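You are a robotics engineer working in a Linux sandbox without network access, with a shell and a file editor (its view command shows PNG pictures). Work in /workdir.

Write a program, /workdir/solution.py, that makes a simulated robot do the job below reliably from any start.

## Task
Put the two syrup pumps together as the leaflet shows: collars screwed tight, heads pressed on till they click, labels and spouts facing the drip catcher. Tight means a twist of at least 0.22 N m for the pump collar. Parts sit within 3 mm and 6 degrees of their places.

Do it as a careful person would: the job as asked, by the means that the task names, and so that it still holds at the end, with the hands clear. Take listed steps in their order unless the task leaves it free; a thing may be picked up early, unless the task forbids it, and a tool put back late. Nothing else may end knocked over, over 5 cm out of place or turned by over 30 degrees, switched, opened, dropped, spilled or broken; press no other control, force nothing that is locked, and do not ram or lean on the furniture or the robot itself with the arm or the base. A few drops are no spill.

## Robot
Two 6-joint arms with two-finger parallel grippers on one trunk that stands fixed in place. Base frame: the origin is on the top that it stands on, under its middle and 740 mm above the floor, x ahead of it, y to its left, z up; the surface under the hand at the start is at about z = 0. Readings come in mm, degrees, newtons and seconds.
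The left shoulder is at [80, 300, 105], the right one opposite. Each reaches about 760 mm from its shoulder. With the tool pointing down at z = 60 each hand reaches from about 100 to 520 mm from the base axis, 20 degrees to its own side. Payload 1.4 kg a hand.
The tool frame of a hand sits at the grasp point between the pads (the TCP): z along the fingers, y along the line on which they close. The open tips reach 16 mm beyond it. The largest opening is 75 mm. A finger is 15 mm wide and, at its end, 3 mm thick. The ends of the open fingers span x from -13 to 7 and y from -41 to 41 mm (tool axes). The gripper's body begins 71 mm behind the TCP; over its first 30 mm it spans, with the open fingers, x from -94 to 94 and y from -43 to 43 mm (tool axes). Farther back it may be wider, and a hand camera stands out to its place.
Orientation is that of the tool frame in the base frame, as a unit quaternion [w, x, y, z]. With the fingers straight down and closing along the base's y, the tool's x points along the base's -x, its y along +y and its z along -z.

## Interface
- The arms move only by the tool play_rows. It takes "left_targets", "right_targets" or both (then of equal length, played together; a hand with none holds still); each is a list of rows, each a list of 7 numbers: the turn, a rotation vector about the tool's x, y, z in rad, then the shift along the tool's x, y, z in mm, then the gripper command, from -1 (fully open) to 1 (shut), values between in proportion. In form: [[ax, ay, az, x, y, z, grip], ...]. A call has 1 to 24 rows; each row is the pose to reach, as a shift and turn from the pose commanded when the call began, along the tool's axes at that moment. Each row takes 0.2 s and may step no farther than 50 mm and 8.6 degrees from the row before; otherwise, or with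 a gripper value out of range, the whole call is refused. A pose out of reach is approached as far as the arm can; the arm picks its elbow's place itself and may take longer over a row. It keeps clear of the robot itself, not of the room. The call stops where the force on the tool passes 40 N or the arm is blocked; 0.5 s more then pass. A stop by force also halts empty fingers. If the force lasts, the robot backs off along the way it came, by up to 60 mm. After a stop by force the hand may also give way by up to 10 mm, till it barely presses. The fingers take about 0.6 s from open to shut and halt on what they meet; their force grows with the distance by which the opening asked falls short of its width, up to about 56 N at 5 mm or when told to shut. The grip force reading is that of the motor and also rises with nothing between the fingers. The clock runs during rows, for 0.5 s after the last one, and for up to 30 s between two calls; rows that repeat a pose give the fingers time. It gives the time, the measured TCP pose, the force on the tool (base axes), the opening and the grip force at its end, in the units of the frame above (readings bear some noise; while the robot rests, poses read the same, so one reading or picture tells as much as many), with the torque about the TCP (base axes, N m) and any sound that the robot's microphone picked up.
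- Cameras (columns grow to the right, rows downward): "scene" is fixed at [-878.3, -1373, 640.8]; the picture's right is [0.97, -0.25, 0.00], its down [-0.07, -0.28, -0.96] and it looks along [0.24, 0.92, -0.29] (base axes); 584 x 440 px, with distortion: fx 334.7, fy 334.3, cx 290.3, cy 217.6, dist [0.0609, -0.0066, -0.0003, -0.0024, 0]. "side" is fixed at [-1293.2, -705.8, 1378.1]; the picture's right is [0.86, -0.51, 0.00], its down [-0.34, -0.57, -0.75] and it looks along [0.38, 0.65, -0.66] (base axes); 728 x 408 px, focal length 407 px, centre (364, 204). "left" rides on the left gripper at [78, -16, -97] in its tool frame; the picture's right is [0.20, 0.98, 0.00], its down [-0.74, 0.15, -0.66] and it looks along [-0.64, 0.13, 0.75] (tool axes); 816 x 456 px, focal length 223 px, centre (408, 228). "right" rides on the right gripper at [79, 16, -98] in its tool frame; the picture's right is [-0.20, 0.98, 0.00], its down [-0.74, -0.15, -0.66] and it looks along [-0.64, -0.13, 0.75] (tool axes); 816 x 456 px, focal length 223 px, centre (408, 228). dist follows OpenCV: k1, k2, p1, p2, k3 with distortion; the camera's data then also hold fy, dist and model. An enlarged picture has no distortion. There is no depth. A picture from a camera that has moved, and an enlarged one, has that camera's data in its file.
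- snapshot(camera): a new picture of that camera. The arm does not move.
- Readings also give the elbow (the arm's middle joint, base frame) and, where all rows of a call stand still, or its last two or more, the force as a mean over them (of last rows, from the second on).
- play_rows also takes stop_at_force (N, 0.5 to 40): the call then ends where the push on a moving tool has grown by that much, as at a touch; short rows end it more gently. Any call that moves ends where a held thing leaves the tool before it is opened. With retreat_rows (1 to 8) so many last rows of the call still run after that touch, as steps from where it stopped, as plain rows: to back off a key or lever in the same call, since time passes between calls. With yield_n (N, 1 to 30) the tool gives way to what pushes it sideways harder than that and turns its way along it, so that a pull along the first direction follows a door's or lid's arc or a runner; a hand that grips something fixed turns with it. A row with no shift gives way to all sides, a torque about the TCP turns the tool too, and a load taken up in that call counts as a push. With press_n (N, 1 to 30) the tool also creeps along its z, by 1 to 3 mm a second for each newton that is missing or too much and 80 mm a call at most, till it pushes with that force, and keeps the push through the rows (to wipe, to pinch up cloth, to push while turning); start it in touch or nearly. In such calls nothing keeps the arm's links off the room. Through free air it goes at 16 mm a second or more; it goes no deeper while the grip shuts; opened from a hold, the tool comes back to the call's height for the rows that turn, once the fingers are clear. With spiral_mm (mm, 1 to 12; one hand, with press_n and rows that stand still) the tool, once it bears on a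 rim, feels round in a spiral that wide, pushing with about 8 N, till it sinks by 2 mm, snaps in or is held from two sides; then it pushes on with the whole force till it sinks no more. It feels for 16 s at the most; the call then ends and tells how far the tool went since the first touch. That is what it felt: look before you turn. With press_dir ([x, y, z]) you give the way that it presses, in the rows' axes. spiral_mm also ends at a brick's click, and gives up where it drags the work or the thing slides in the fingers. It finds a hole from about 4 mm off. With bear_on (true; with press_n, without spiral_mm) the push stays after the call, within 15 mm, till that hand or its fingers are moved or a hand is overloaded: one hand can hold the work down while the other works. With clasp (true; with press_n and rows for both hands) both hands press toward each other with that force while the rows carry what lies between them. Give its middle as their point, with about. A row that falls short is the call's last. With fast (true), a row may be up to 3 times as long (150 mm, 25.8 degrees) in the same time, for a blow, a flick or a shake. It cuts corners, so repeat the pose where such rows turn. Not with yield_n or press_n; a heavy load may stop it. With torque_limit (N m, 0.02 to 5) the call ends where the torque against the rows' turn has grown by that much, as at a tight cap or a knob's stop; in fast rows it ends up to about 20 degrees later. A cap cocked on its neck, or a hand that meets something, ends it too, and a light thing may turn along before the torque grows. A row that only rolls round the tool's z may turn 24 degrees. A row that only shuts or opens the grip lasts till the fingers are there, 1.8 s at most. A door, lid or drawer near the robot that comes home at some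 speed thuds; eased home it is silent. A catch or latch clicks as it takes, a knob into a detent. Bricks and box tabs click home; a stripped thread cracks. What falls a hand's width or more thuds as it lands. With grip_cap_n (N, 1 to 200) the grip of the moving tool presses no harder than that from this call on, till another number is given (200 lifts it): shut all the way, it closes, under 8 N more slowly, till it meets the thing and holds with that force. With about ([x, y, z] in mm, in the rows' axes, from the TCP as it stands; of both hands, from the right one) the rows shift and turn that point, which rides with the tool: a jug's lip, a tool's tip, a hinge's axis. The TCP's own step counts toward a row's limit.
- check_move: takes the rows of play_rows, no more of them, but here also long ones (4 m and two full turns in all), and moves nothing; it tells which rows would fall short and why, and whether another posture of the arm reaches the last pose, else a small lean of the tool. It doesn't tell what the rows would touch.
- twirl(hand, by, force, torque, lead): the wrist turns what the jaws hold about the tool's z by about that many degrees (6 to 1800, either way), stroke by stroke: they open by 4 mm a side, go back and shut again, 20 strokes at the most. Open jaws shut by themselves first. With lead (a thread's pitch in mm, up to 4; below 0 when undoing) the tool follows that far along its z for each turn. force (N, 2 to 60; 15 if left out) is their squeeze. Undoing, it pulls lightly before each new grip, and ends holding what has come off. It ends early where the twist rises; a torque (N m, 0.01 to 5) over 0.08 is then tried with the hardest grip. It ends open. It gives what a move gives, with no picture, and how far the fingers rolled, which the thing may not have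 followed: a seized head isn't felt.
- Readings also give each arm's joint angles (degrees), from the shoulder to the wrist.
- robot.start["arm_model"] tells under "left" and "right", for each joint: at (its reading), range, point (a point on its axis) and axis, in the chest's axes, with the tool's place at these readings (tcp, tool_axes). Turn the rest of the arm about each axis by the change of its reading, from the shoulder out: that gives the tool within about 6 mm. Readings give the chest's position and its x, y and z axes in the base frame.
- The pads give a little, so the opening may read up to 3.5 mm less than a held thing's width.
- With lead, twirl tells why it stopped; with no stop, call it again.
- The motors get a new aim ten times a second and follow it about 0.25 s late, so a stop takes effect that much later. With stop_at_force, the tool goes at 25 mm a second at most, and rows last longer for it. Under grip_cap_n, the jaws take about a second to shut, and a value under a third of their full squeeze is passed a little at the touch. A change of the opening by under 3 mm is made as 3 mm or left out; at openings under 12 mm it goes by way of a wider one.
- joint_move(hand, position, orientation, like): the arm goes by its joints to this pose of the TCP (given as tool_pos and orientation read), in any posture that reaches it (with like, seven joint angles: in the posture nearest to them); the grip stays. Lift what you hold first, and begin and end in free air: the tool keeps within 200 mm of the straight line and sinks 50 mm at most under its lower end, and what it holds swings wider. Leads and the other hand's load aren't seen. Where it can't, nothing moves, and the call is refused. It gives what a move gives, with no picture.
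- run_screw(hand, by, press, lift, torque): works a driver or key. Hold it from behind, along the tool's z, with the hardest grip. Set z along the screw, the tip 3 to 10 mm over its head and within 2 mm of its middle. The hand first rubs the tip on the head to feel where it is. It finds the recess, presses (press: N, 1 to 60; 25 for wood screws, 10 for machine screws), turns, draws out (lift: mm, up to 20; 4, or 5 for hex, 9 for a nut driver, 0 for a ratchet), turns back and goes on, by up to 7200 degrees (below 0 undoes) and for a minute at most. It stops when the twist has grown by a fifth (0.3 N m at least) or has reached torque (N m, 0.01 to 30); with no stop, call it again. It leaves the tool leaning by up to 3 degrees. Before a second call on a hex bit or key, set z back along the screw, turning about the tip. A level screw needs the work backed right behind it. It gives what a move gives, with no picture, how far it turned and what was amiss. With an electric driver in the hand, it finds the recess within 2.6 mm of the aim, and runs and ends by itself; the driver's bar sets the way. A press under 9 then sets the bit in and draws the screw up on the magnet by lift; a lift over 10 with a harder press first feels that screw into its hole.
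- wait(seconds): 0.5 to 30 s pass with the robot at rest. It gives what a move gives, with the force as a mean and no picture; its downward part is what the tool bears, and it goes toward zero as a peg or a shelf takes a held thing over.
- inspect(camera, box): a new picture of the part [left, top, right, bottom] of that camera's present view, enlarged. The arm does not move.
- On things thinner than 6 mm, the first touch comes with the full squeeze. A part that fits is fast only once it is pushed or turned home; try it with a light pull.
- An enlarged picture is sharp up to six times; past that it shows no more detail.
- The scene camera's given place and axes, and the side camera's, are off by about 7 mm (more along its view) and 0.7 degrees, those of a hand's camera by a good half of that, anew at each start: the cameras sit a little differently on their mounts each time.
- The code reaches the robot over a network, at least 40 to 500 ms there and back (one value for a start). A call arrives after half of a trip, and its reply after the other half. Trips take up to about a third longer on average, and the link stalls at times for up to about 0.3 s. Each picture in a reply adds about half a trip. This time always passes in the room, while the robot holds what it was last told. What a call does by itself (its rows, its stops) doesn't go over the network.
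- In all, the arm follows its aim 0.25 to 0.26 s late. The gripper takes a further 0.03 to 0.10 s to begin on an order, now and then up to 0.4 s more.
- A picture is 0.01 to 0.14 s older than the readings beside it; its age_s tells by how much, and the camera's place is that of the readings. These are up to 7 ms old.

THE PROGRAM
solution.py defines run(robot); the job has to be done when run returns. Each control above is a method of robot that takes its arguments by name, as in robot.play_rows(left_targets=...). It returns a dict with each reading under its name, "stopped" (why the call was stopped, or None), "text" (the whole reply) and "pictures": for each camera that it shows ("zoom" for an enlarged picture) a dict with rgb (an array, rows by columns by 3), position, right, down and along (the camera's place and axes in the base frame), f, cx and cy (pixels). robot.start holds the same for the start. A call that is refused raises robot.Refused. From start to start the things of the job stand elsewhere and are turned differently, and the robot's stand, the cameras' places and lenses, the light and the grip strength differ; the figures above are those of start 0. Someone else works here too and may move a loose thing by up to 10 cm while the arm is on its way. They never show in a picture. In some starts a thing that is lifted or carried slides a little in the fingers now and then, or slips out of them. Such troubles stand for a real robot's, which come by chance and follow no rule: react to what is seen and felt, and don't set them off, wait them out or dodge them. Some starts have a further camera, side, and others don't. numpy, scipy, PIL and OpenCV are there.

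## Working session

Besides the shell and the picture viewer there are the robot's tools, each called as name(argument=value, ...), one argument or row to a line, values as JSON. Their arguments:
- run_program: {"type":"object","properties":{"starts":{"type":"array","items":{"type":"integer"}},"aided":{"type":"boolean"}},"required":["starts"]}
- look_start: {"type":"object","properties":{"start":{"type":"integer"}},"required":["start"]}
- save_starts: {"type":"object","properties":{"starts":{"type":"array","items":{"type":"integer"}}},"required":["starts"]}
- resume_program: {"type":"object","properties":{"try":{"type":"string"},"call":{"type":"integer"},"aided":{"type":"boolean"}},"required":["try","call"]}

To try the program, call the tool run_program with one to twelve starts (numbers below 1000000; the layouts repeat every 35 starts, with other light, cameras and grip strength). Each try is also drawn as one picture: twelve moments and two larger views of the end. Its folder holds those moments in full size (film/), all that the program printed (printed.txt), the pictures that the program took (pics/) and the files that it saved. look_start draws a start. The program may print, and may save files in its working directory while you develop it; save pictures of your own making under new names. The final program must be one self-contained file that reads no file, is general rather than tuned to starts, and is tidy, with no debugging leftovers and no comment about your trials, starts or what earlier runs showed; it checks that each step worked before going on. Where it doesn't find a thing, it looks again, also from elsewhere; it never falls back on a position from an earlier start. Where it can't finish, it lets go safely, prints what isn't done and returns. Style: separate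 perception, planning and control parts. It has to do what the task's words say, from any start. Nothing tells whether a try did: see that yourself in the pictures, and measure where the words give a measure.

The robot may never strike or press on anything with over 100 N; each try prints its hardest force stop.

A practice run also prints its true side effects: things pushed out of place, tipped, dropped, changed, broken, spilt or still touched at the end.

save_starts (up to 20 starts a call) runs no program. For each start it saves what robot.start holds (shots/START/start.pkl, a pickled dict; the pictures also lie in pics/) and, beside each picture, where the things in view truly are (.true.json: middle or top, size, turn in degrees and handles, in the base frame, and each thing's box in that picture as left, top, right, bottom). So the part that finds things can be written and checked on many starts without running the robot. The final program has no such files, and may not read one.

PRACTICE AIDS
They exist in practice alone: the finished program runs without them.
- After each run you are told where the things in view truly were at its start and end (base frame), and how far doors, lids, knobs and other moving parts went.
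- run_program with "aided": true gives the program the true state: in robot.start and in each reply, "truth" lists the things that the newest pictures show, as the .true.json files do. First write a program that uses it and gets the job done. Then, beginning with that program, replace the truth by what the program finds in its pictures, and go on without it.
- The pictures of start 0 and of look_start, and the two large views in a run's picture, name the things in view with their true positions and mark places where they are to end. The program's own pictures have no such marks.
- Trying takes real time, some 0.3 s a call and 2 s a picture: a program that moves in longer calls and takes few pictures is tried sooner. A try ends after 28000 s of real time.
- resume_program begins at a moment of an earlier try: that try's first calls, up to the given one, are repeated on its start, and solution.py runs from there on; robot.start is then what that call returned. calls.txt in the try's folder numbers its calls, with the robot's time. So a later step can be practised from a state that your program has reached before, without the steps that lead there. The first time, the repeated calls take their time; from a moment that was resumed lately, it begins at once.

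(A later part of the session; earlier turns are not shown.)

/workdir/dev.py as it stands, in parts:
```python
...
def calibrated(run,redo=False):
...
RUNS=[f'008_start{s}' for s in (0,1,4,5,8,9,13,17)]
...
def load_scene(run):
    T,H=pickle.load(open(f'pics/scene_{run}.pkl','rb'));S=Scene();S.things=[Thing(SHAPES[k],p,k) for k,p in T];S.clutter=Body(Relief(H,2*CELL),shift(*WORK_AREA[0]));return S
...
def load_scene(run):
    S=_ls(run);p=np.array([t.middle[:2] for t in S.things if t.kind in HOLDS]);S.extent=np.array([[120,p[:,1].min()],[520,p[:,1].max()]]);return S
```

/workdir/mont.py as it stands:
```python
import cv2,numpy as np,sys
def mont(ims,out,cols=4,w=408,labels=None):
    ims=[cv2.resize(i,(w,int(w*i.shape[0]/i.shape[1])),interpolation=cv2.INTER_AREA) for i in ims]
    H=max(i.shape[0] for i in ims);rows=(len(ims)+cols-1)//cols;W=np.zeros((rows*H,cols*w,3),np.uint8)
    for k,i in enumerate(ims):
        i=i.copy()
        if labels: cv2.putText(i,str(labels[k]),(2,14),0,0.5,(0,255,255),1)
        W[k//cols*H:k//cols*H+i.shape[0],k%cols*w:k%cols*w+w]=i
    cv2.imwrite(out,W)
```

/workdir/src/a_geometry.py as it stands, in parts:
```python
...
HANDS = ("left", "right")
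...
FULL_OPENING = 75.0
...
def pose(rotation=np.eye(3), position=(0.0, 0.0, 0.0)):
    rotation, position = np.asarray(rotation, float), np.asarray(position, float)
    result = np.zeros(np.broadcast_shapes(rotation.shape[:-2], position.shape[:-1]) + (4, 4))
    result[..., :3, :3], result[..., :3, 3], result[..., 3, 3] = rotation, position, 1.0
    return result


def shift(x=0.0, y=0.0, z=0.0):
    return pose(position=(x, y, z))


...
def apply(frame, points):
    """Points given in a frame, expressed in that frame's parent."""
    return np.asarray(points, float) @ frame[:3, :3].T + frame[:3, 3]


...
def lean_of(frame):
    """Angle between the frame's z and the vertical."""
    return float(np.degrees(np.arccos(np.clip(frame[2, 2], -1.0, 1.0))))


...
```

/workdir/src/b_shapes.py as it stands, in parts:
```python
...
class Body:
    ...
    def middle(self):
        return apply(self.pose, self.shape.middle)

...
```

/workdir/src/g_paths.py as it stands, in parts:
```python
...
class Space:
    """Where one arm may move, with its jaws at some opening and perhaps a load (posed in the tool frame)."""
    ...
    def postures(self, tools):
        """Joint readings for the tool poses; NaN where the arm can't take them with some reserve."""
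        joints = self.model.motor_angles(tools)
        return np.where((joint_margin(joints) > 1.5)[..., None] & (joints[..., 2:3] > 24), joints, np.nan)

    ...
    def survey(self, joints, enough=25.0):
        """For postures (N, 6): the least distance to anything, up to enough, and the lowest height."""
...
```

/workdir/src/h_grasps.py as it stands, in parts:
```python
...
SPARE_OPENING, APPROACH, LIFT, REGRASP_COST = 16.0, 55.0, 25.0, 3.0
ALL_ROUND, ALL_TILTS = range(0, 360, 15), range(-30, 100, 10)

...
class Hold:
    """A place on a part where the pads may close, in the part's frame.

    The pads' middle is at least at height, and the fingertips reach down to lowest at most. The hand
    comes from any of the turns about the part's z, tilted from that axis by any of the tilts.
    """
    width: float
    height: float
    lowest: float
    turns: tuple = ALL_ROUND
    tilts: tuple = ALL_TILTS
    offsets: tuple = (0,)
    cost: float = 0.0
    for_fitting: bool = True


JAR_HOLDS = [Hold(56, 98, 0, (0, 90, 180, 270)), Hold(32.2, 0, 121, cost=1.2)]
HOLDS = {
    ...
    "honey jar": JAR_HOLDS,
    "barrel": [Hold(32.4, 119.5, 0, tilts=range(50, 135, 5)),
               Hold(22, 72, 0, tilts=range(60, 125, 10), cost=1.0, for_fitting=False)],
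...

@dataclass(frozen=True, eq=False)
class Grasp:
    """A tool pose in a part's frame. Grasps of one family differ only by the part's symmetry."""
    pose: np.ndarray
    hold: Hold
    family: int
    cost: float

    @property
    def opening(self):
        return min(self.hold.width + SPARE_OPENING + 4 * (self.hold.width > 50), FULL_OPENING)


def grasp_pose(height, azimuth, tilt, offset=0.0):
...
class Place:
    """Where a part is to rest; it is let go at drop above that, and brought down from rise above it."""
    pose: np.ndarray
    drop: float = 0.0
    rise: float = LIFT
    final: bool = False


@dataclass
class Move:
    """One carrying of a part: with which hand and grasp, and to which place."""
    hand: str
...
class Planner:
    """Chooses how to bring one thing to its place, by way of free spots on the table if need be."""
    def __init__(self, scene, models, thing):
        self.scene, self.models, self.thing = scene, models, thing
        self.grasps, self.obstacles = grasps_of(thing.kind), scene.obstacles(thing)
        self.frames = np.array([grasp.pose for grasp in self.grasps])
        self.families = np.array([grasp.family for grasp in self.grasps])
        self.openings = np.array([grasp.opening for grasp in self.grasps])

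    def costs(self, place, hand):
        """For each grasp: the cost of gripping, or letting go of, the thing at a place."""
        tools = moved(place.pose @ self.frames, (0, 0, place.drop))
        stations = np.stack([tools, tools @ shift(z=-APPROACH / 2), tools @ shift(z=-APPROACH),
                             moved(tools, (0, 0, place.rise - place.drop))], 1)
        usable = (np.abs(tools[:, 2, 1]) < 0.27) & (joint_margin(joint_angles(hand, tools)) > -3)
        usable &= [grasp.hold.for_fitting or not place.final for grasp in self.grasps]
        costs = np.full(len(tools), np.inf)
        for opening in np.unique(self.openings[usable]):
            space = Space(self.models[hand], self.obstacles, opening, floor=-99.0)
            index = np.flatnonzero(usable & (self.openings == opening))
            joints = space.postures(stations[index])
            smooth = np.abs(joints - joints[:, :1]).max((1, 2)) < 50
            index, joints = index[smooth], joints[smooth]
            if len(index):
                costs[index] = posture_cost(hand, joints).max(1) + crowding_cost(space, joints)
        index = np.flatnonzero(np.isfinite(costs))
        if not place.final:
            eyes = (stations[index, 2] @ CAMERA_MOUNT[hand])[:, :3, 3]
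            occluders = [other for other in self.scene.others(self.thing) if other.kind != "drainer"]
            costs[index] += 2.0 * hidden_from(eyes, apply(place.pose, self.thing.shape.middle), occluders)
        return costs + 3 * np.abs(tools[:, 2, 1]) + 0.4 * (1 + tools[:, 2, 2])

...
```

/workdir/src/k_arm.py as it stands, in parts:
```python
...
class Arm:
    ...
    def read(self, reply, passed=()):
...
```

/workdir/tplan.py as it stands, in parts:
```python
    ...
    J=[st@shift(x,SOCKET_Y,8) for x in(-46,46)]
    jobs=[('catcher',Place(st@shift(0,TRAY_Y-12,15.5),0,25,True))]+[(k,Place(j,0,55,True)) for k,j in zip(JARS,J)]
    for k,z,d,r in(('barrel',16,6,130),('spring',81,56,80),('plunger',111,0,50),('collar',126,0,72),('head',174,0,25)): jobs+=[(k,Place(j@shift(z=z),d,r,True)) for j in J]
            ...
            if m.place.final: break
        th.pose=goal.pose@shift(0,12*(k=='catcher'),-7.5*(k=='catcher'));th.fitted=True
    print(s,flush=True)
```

View /workdir/pics/a.png

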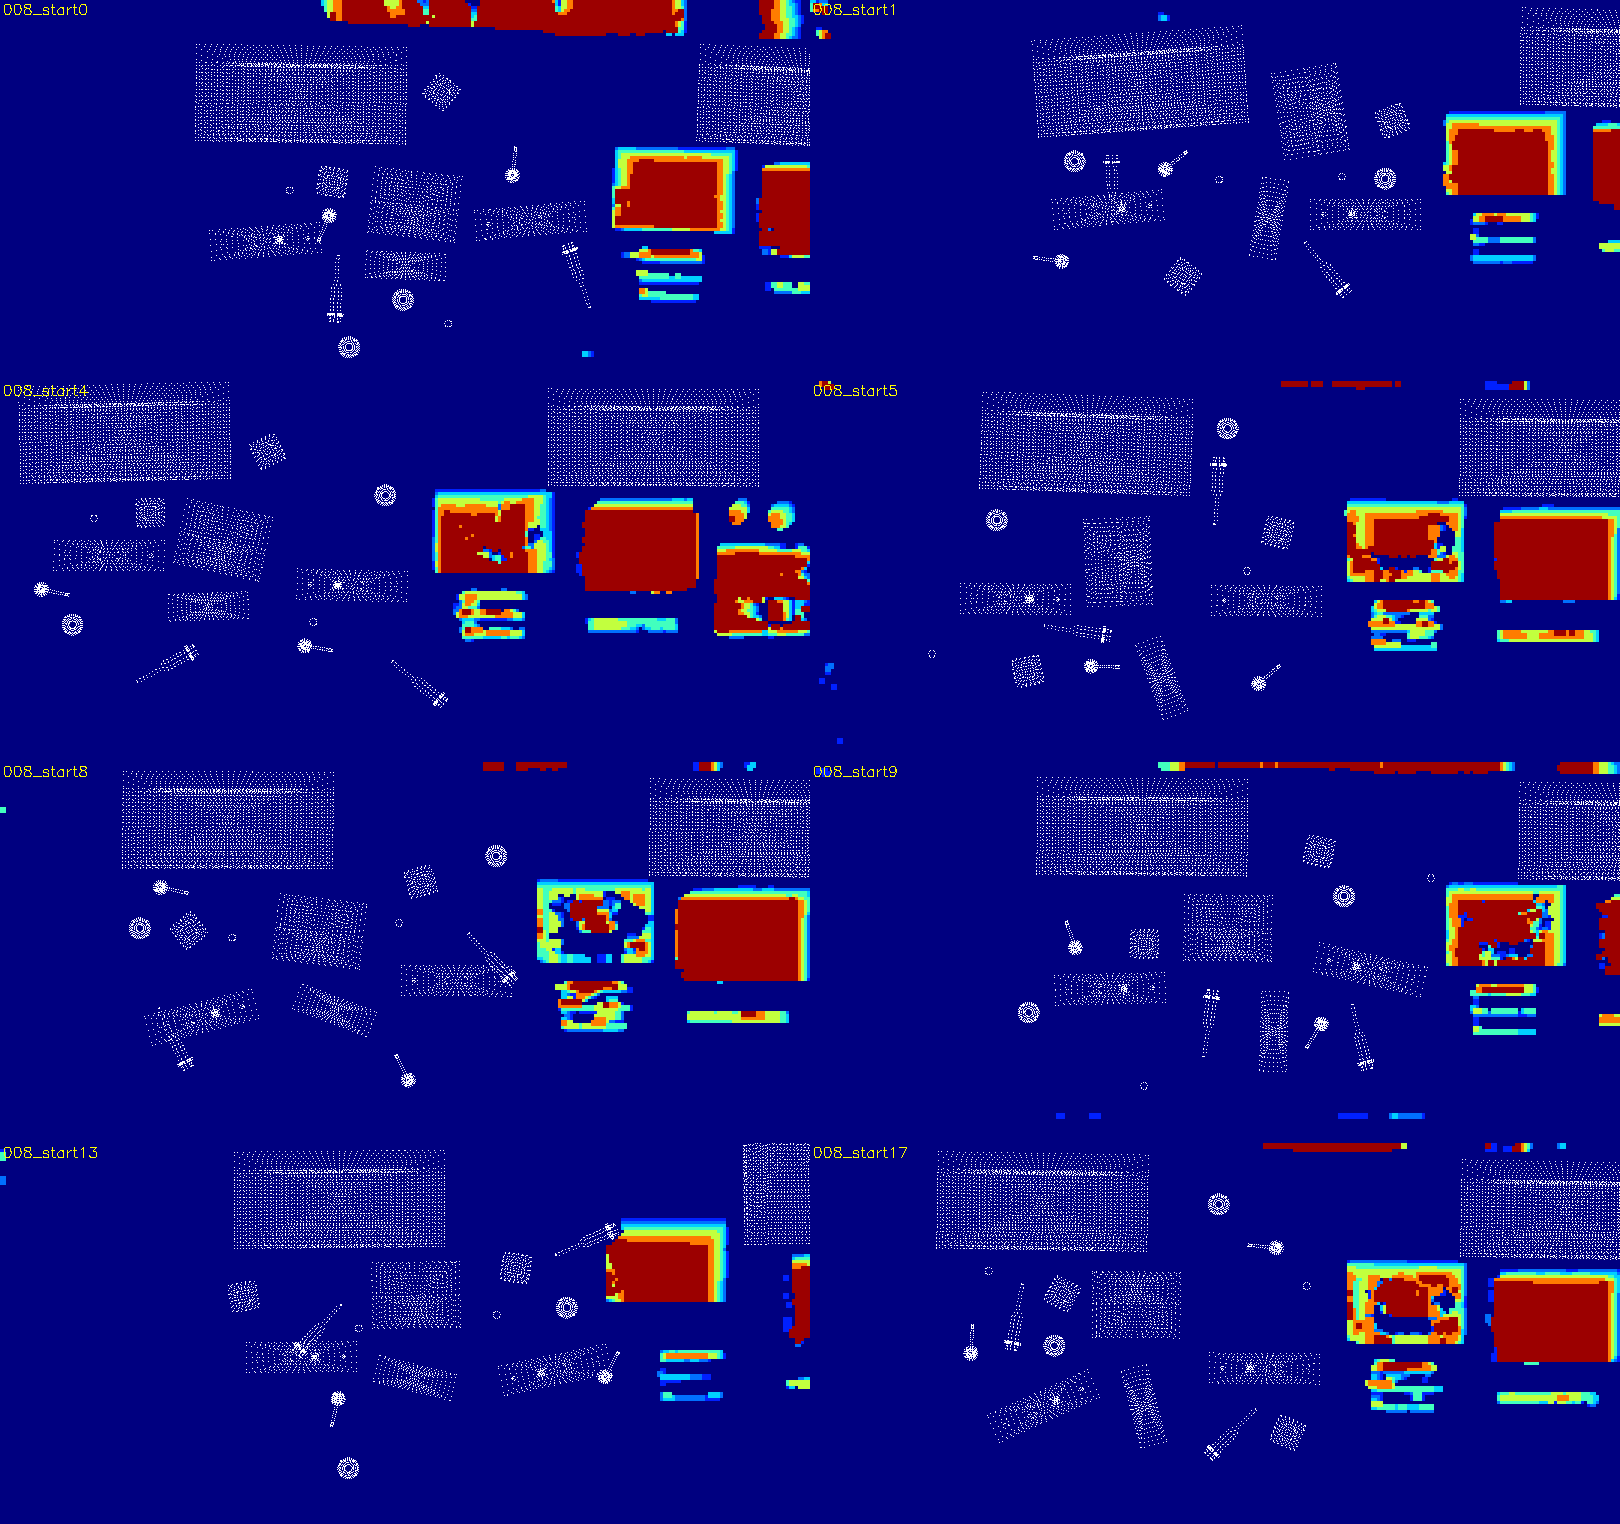

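```bash
cd /workdir && cat > t.py <<'E'
exec(open('dev.py').read())
def tilt(g): return np.degrees(np.arccos(-g.pose[2,2]))
for run,kind in [(RUNS[i],'barrel') for i in (2,4,5,6,7)]+[(RUNS[1],'head')]:
    V,M=calibrated(run);S=load_scene(run)
    for th in S.of(kind):
        P=Planner(S,M,th);c=[P.costs(Place(th.pose),h) for h in HANDS];print(run,th.middle.round(),'lean %.0f'%lean_of(th.pose),'foot %.1f'%apply(th.pose,th.shape.surface)[:,2].min(),[(int(np.isfinite(x).sum()),round(float(x.min()),1)) for x in c])
        if min(x.min() for x in c)<4: continue
        for h in HANDS:
          s=''
          for g in P.grasps:
            T=th.pose@g.pose
            if abs(T[2,1])>.15 or T[2,2]>-.7 or round(tilt(g))%20: continue
            sp=Space(M[h],P.obstacles,g.opening,floor=-99);q=sp.postures(np.stack([T,T@shift(z=-55)]))
            if np.isfinite(q).all(): l,lo=sp.survey(q);s+=' [w%.0f t%.0f c%.0f low%.0f]'%(g.hold.width,tilt(g),l.min(),lo.min())
          print('   ',h,s[:400])
E
python3 t.py
```

```text
008_start4 [154. 507.  10.] lean 85 foot -2.3 [(11, 0.0), (0, inf)]
008_start4 [120.   4.  10.] lean 86 foot -2.2 [(0, inf), (0, inf)]
    left  [w32 t80 c-52 low5] [w32 t100 c-25 low4] [w32 t120 c-22 low2] [w22 t80 c-28 low1] [w22 t100 c-21 low0] [w22 t120 c-1 low-2]
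    right 
008_start8 [171. 493.  21.] lean 94 foot 1.8 [(9, 0.5), (0, inf)]
008_start8 [ 332. -142.   18.] lean 81 foot 4.7 [(0, inf), (0, inf)]
    left 
    right 
008_start9 [200.  43.  14.] lean 85 foot 2.3 [(28, 0.0), (23, 0.0)]
008_start9 [ 173. -260.   17.] lean 85 foot 5.2 [(0, inf), (0, inf)]
    left 
    right 
008_start13 [ 525. -332.   15.] lean 79 foot -0.3 [(0, inf), (0, inf)]
    left 
    right  [w32 t100 c-3 low14] [w32 t120 c-14 low12] [w22 t100 c-13 low5] [w22 t120 c-15 low3]
008_start13 [350. 203.  15.] lean 81 foot 1.3 [(0, inf), (0, inf)]
    left 
    right 
008_start17 [143.  -5.  13.] lean 85 foot 1.5 [(0, inf), (1, 1.1)]
008_start17 [375. 426.  13.] lean 85 foot 1.4 [(0, inf), (0, inf)]
    left 
    right 
008_start1 [203. 358.  14.] lean 1 foot 0.9 [(51, 0.0), (2, 0.4)]
008_start1 [398. 113.  14.] lean 2 foot 1.1 [(30, 0.0), (7, 0.1)]
```

```bash
cd /workdir && python3 - <<'E'
s=open('src/h_grasps.py').read()
s=s.replace("ALL_ROUND, ALL_TILTS = range(0, 360, 15), range(-30, 100, 10)","ALL_ROUND, ALL_TILTS = range(0, 360, 15), range(-180, 180, 10)")
s=s.replace('''Hold(56, 98, 0, (0, 90, 180, 270)), Hold(32.2, 0, 121, cost=1.2)]''','''Hold(56, 98, 0, (0, 90, 180, 270), range(-30, 100, 10)),
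             Hold(32.2, 0, 121, tilts=range(-30, 100, 10), cost=1.2)]''')
a=s.index('    "barrel": [Hold');b=s.index('}\n\n\n@dataclass(frozen=True, eq')
s=s[:a]+'''    "barrel": [Hold(32.4, 119.5, 0, tilts=range(-180, 180, 5)), Hold(22, 72, 0, cost=1.0, for_fitting=False)],
    "spring": [Hold(14, 0, 14)],
    "plunger": [Hold(8, 0, 50)],
    "collar": [Hold(42, 16, 10)],
    "head": [Hold(28, 20, 11, range(0, 360, 10))],
'''+s[b:]
s=s.replace('''    """Where a part is to rest; it is let go at drop above that, and brought down from rise above it."""''','''    """Where a part is to rest.

    It is brought down from rise above that and let go at drop above it, by jaws that open by spare.
    """''')
s=s.replace('''    final: bool = False


@dataclass
class Move''','''    final: bool = False
    spare: float = SPARE_OPENING


@dataclass
class Move''')
s=s.replace('''    @property
    def opening(self):
        return min(self.hold.width + SPARE_OPENING + 4 * (self.hold.width > 50), FULL_OPENING)

''','').replace("    cost: float\n\n\n\ndef","    cost: float\n\n\ndef")
s=s.replace("self.openings = np.array([grasp.opening for grasp in self.grasps])","self.widths = np.array([grasp.hold.width for grasp in self.grasps])")
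s=s.replace('''        for opening in np.unique(self.openings[usable]):
            space = Space(self.models[hand], self.obstacles, opening, floor=-99.0)
            index = np.flatnonzero(usable & (self.openings == opening))''','''        for width in np.unique(self.widths[usable]):
            space = Space(self.models[hand], self.obstacles, width + place.spare, floor=-99.0)
            index = np.flatnonzero(usable & (self.widths == width))''')
s=s.replace("usable = (np.abs(tools[:, 2, 1]) < 0.27) & (joint","usable = (np.abs(tools[:, 2, 1]) < 0.27) & (tools[:, 2, 2] < 0.3) & (joint")
open('src/h_grasps.py','w').write(s)
E
sed -i "s/Place(st@shift(0,TRAY_Y-12,15.5),0,25,True)/Place(st@shift(0,TRAY_Y-19,15.5),0,25,True,9)/; s/shift(0,12\*/shift(0,19*/" tplan.py
export OMP_NUM_THREADS=1; python3 tplan.py 0 4 | grep 008 & python3 tplan.py 4 8 ; wait
```

```text
catcher 80 40 0.1s
brown jar 364 364 0.3s
honey jar 364 364 0.2s
barrel 2328 97 1.3s
spring 864 36 0.4s
plunger 624 26 0.4s
collar 864 36 0.5s
head 526 526 0.7s
008_start8 |cat l0(1.0,1s) |bro l30(0.1,0s) |hon l40(0.2,1s) l50(0.3,0s) |bar l60(1.3,0s) |bar r80(1.7,3s) r70(0.8,1s) |spr l30(1.6,1s) |spr l30(1.6,1s) |plu l30(1.1,0s) |plu l30(0.1,0s) |col l30(0.1,0s) |col l50(0.3,0s) |hea l30(0.2,0s) |hea l50(0.6,1s)
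008_start9 |cat l0(1.3,0s) |bro r40(0.2,1s) r40(0.2,0s) |hon r30(0.1,0s) |bar l75(0.8,1s) |bar r115(0.6,2s) r80(1.1,1s) |spr r50(2.1,1s) |spr r30(1.7,0s) |plu l30(0.1,0s) |plu r30(0.2,0s) |col r50(0.3,0s) |col l40(0.3,1s) |hea l10(0.0,1s) l30(0.2,0s) |hea l40(0.2,0s)
008_start13 |cat l10(1.5,0s) |bro l60(0.8,0s) |hon r50(0.4,0s) |bar l80(2.9,3s) r90(0.9,1s) |bar r90(0.8,4s) r85(0.8,1s) |spr l30(1.7,1s) |spr r30(1.6,1s) |plu l40(0.2,0s) |plu l50(0.3,0s) |col r50(0.7,0s) |col r50(0.3,1s) |hea l40(0.8,0s) |hea r20(0.6,1s) l50(0.3,0s)
008_start0 |cat l10(1.2,1s) |bro r40(0.2,1s) r30(0.2,0s) |hon r40(0.2,0s) |bar l90(2.4,1s) |bar r85(3.0,0s) |spr l30(1.6,1s) |spr r40(2.0,1s) |plu r50(1.2,0s) |plu r50(0.3,0s) |col l30(0.2,1s) |col r40(0.3,1s) |hea l40(0.3,0s) |hea r0(0.1,1s) r30(0.1,0s)
008_start1 |cat r10(1.3,0s) |bro l30(1.1,2s) r30(0.1,0s) |hon r20(1.0,1s) r40(0.3,0s) |bar r105(0.4,2s) r50(0.7,1s) |bar l95(3.5,0s) |spr r30(1.7,1s) |spr r40(2.0,1s) |plu r30(0.1,0s) |plu r50(0.3,0s) |col r30(0.1,1s) |col l10(0.1,1s) r50(0.3,1s) |hea r40(0.2,0s) |hea l0(0.0,1s) r50(0.3,0s)
008_start4 |cat l0(2.2,0s) |bro l30(0.1,1s) l40(0.2,0s) |hon l30(0.1,1s) l30(1.5,0s) |bar l75(0.8,0s) |bar NONE |spr l30(1.6,0s) |spr l30(1.6,1s) |plu l30(0.9,0s) |plu l30(0.1,0s) |col l30(0.1,0s) |col l30(0.1,0s) |hea l40(0.2,0s) |hea l0(0.1,1s) l30(0.2,0s)
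008_start5 |cat l0(1.0,0s) |bro l20(2.3,1s) r60(0.5,0s) |hon l40(0.4,0s) |bar l55(0.8,1s) |bar l130(0.7,2s) r75(0.8,0s) |spr l30(1.8,0s) |spr l30(1.7,0s) |plu l30(0.9,0s) |plu l30(0.1,0s) |col l30(0.1,0s) |col l50(0.4,0s) |hea l20(0.6,2s) l50(0.4,0s) |hea l50(0.7,2s) l40(0.3,0s)
008_start17 |cat l0(1.2,0s) |bro l30(0.2,0s) |hon l20(0.1,0s) |bar l85(1.0,2s) l50(0.7,1s) |bar l55(2.5,0s) |spr l40(1.8,0s) |spr l30(1.6,0s) |plu l30(0.1,0s) |plu r60(0.5,0s) |col l30(0.1,1s) |col l40(0.2,0s) |hea r20(0.1,1s) l40(0.2,0s) |hea l40(0.2,0s)
```

```bash
cd /workdir && ls -la . src && cat build.sh && wc -l src/*.py *.py
```

```text
.:
total 180
drwxr-xr-x  8 agent agent  4096 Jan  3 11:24 .
drwxr-xr-x 22 root  root   4096 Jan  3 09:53 ..
-rw-r--r--  1 agent agent  2505 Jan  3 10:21 ba0.py
-rw-r--r--  1 agent agent  3048 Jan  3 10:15 ba1.py
-rwxr-xr-x  1 agent agent   282 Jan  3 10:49 build.sh
-rw-r--r--  1 agent agent  2999 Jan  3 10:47 design.py
-rw-r--r--  1 agent agent  6264 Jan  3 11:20 dev.py
-rw-r--r--  1 agent agent   859 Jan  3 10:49 devlog.py
-rw-r--r--  1 agent agent  2563 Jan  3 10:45 dims.py
-rw-r--r--  1 agent agent  1855 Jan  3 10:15 exp1.py
-rw-r--r--  1 agent agent  1109 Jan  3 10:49 exp2.py
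-rw-r--r--  1 agent agent  1482 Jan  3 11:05 exp3.py
-rw-r--r--  1 agent agent  2281 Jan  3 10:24 fit1.py
-rw-r--r--  1 agent agent   750 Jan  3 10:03 kin0.py
-rw-r--r--  1 agent agent   486 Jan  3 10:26 mont.py
drwxr-xr-x  2 agent agent  4096 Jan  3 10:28 old
drwxr-xr-x  2 agent agent  4096 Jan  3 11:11 pics
-rw-r--r--  1 agent agent   700 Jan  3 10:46 refit.py
drwxr-xr-x 20 agent agent  4096 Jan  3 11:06 runs
drwxr-xr-x 22 agent agent  4096 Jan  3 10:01 shots
-rw-r--r--  1 agent agent 62109 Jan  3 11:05 solution.py
drwxr-xr-x  2 agent agent  4096 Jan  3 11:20 src
drwxr-xr-x  3 agent agent  4096 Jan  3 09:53 start0
-rw-r--r--  1 agent agent   335 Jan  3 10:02 summ.py
-rw-r--r--  1 agent agent   964 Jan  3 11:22 t.py
-rw-r--r--  1 agent agent   444 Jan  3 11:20 t2.py
-rw-r--r--  1 agent agent   971 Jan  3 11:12 tfind.py
-rw-r--r--  1 agent agent  1455 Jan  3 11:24 tplan.py

src:
total 100
drwxr-xr-x 2 agent agent  4096 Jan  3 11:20 .
drwxr-xr-x 8 agent agent  4096 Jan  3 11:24 ..
-rw-r--r-- 1 agent agent  7373 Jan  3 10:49 a_geometry.py
-rw-r--r-- 1 agent agent 13867 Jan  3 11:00 b_shapes.py
-rw-r--r-- 1 agent agent 11586 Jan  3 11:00 c_calibration.py
-rw-r--r-- 1 agent agent  6904 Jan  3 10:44 d_fitting.py
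-rw-r--r-- 1 agent agent 10191 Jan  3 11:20 e_finding.py
-rw-r--r-- 1 agent agent  7356 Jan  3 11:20 f_scene.py
-rw-r--r-- 1 agent agent  6313 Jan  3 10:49 g_paths.py
-rw-r--r-- 1 agent agent 11171 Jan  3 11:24 h_grasps.py
-rw-r--r-- 1 agent agent  4436 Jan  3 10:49 k_arm.py
#!/bin/bash
# usage: build.sh [extra files]
cd /workdir; python3 - "$@" <<'P'
import glob,sys
s='\n\n'.join(open(f).read() for f in sorted(glob.glob('src/[a-z]_*.py')))
for f in sys.argv[1:]: s+='\n'+open(f).read()
open('solution.py','w').write(s);compile(s,'solution.py','exec')
P
   183 src/a_geometry.py
   271 src/b_shapes.py
   231 src/c_calibration.py
   121 src/d_fitting.py
   191 src/e_finding.py
   141 src/f_scene.py
   110 src/g_paths.py
   219 src/h_grasps.py
    81 src/k_arm.py
    43 ba0.py
    40 ba1.py
    39 design.py
   101 dev.py
    18 devlog.py
    54 dims.py
    33 exp1.py
    17 exp2.py
    27 exp3.py
    39 fit1.py
    17 kin0.py
     9 mont.py
    12 refit.py
  1230 solution.py
     5 summ.py
    15 t.py
    10 t2.py
    15 tfind.py
    22 tplan.py
  3294 total
```

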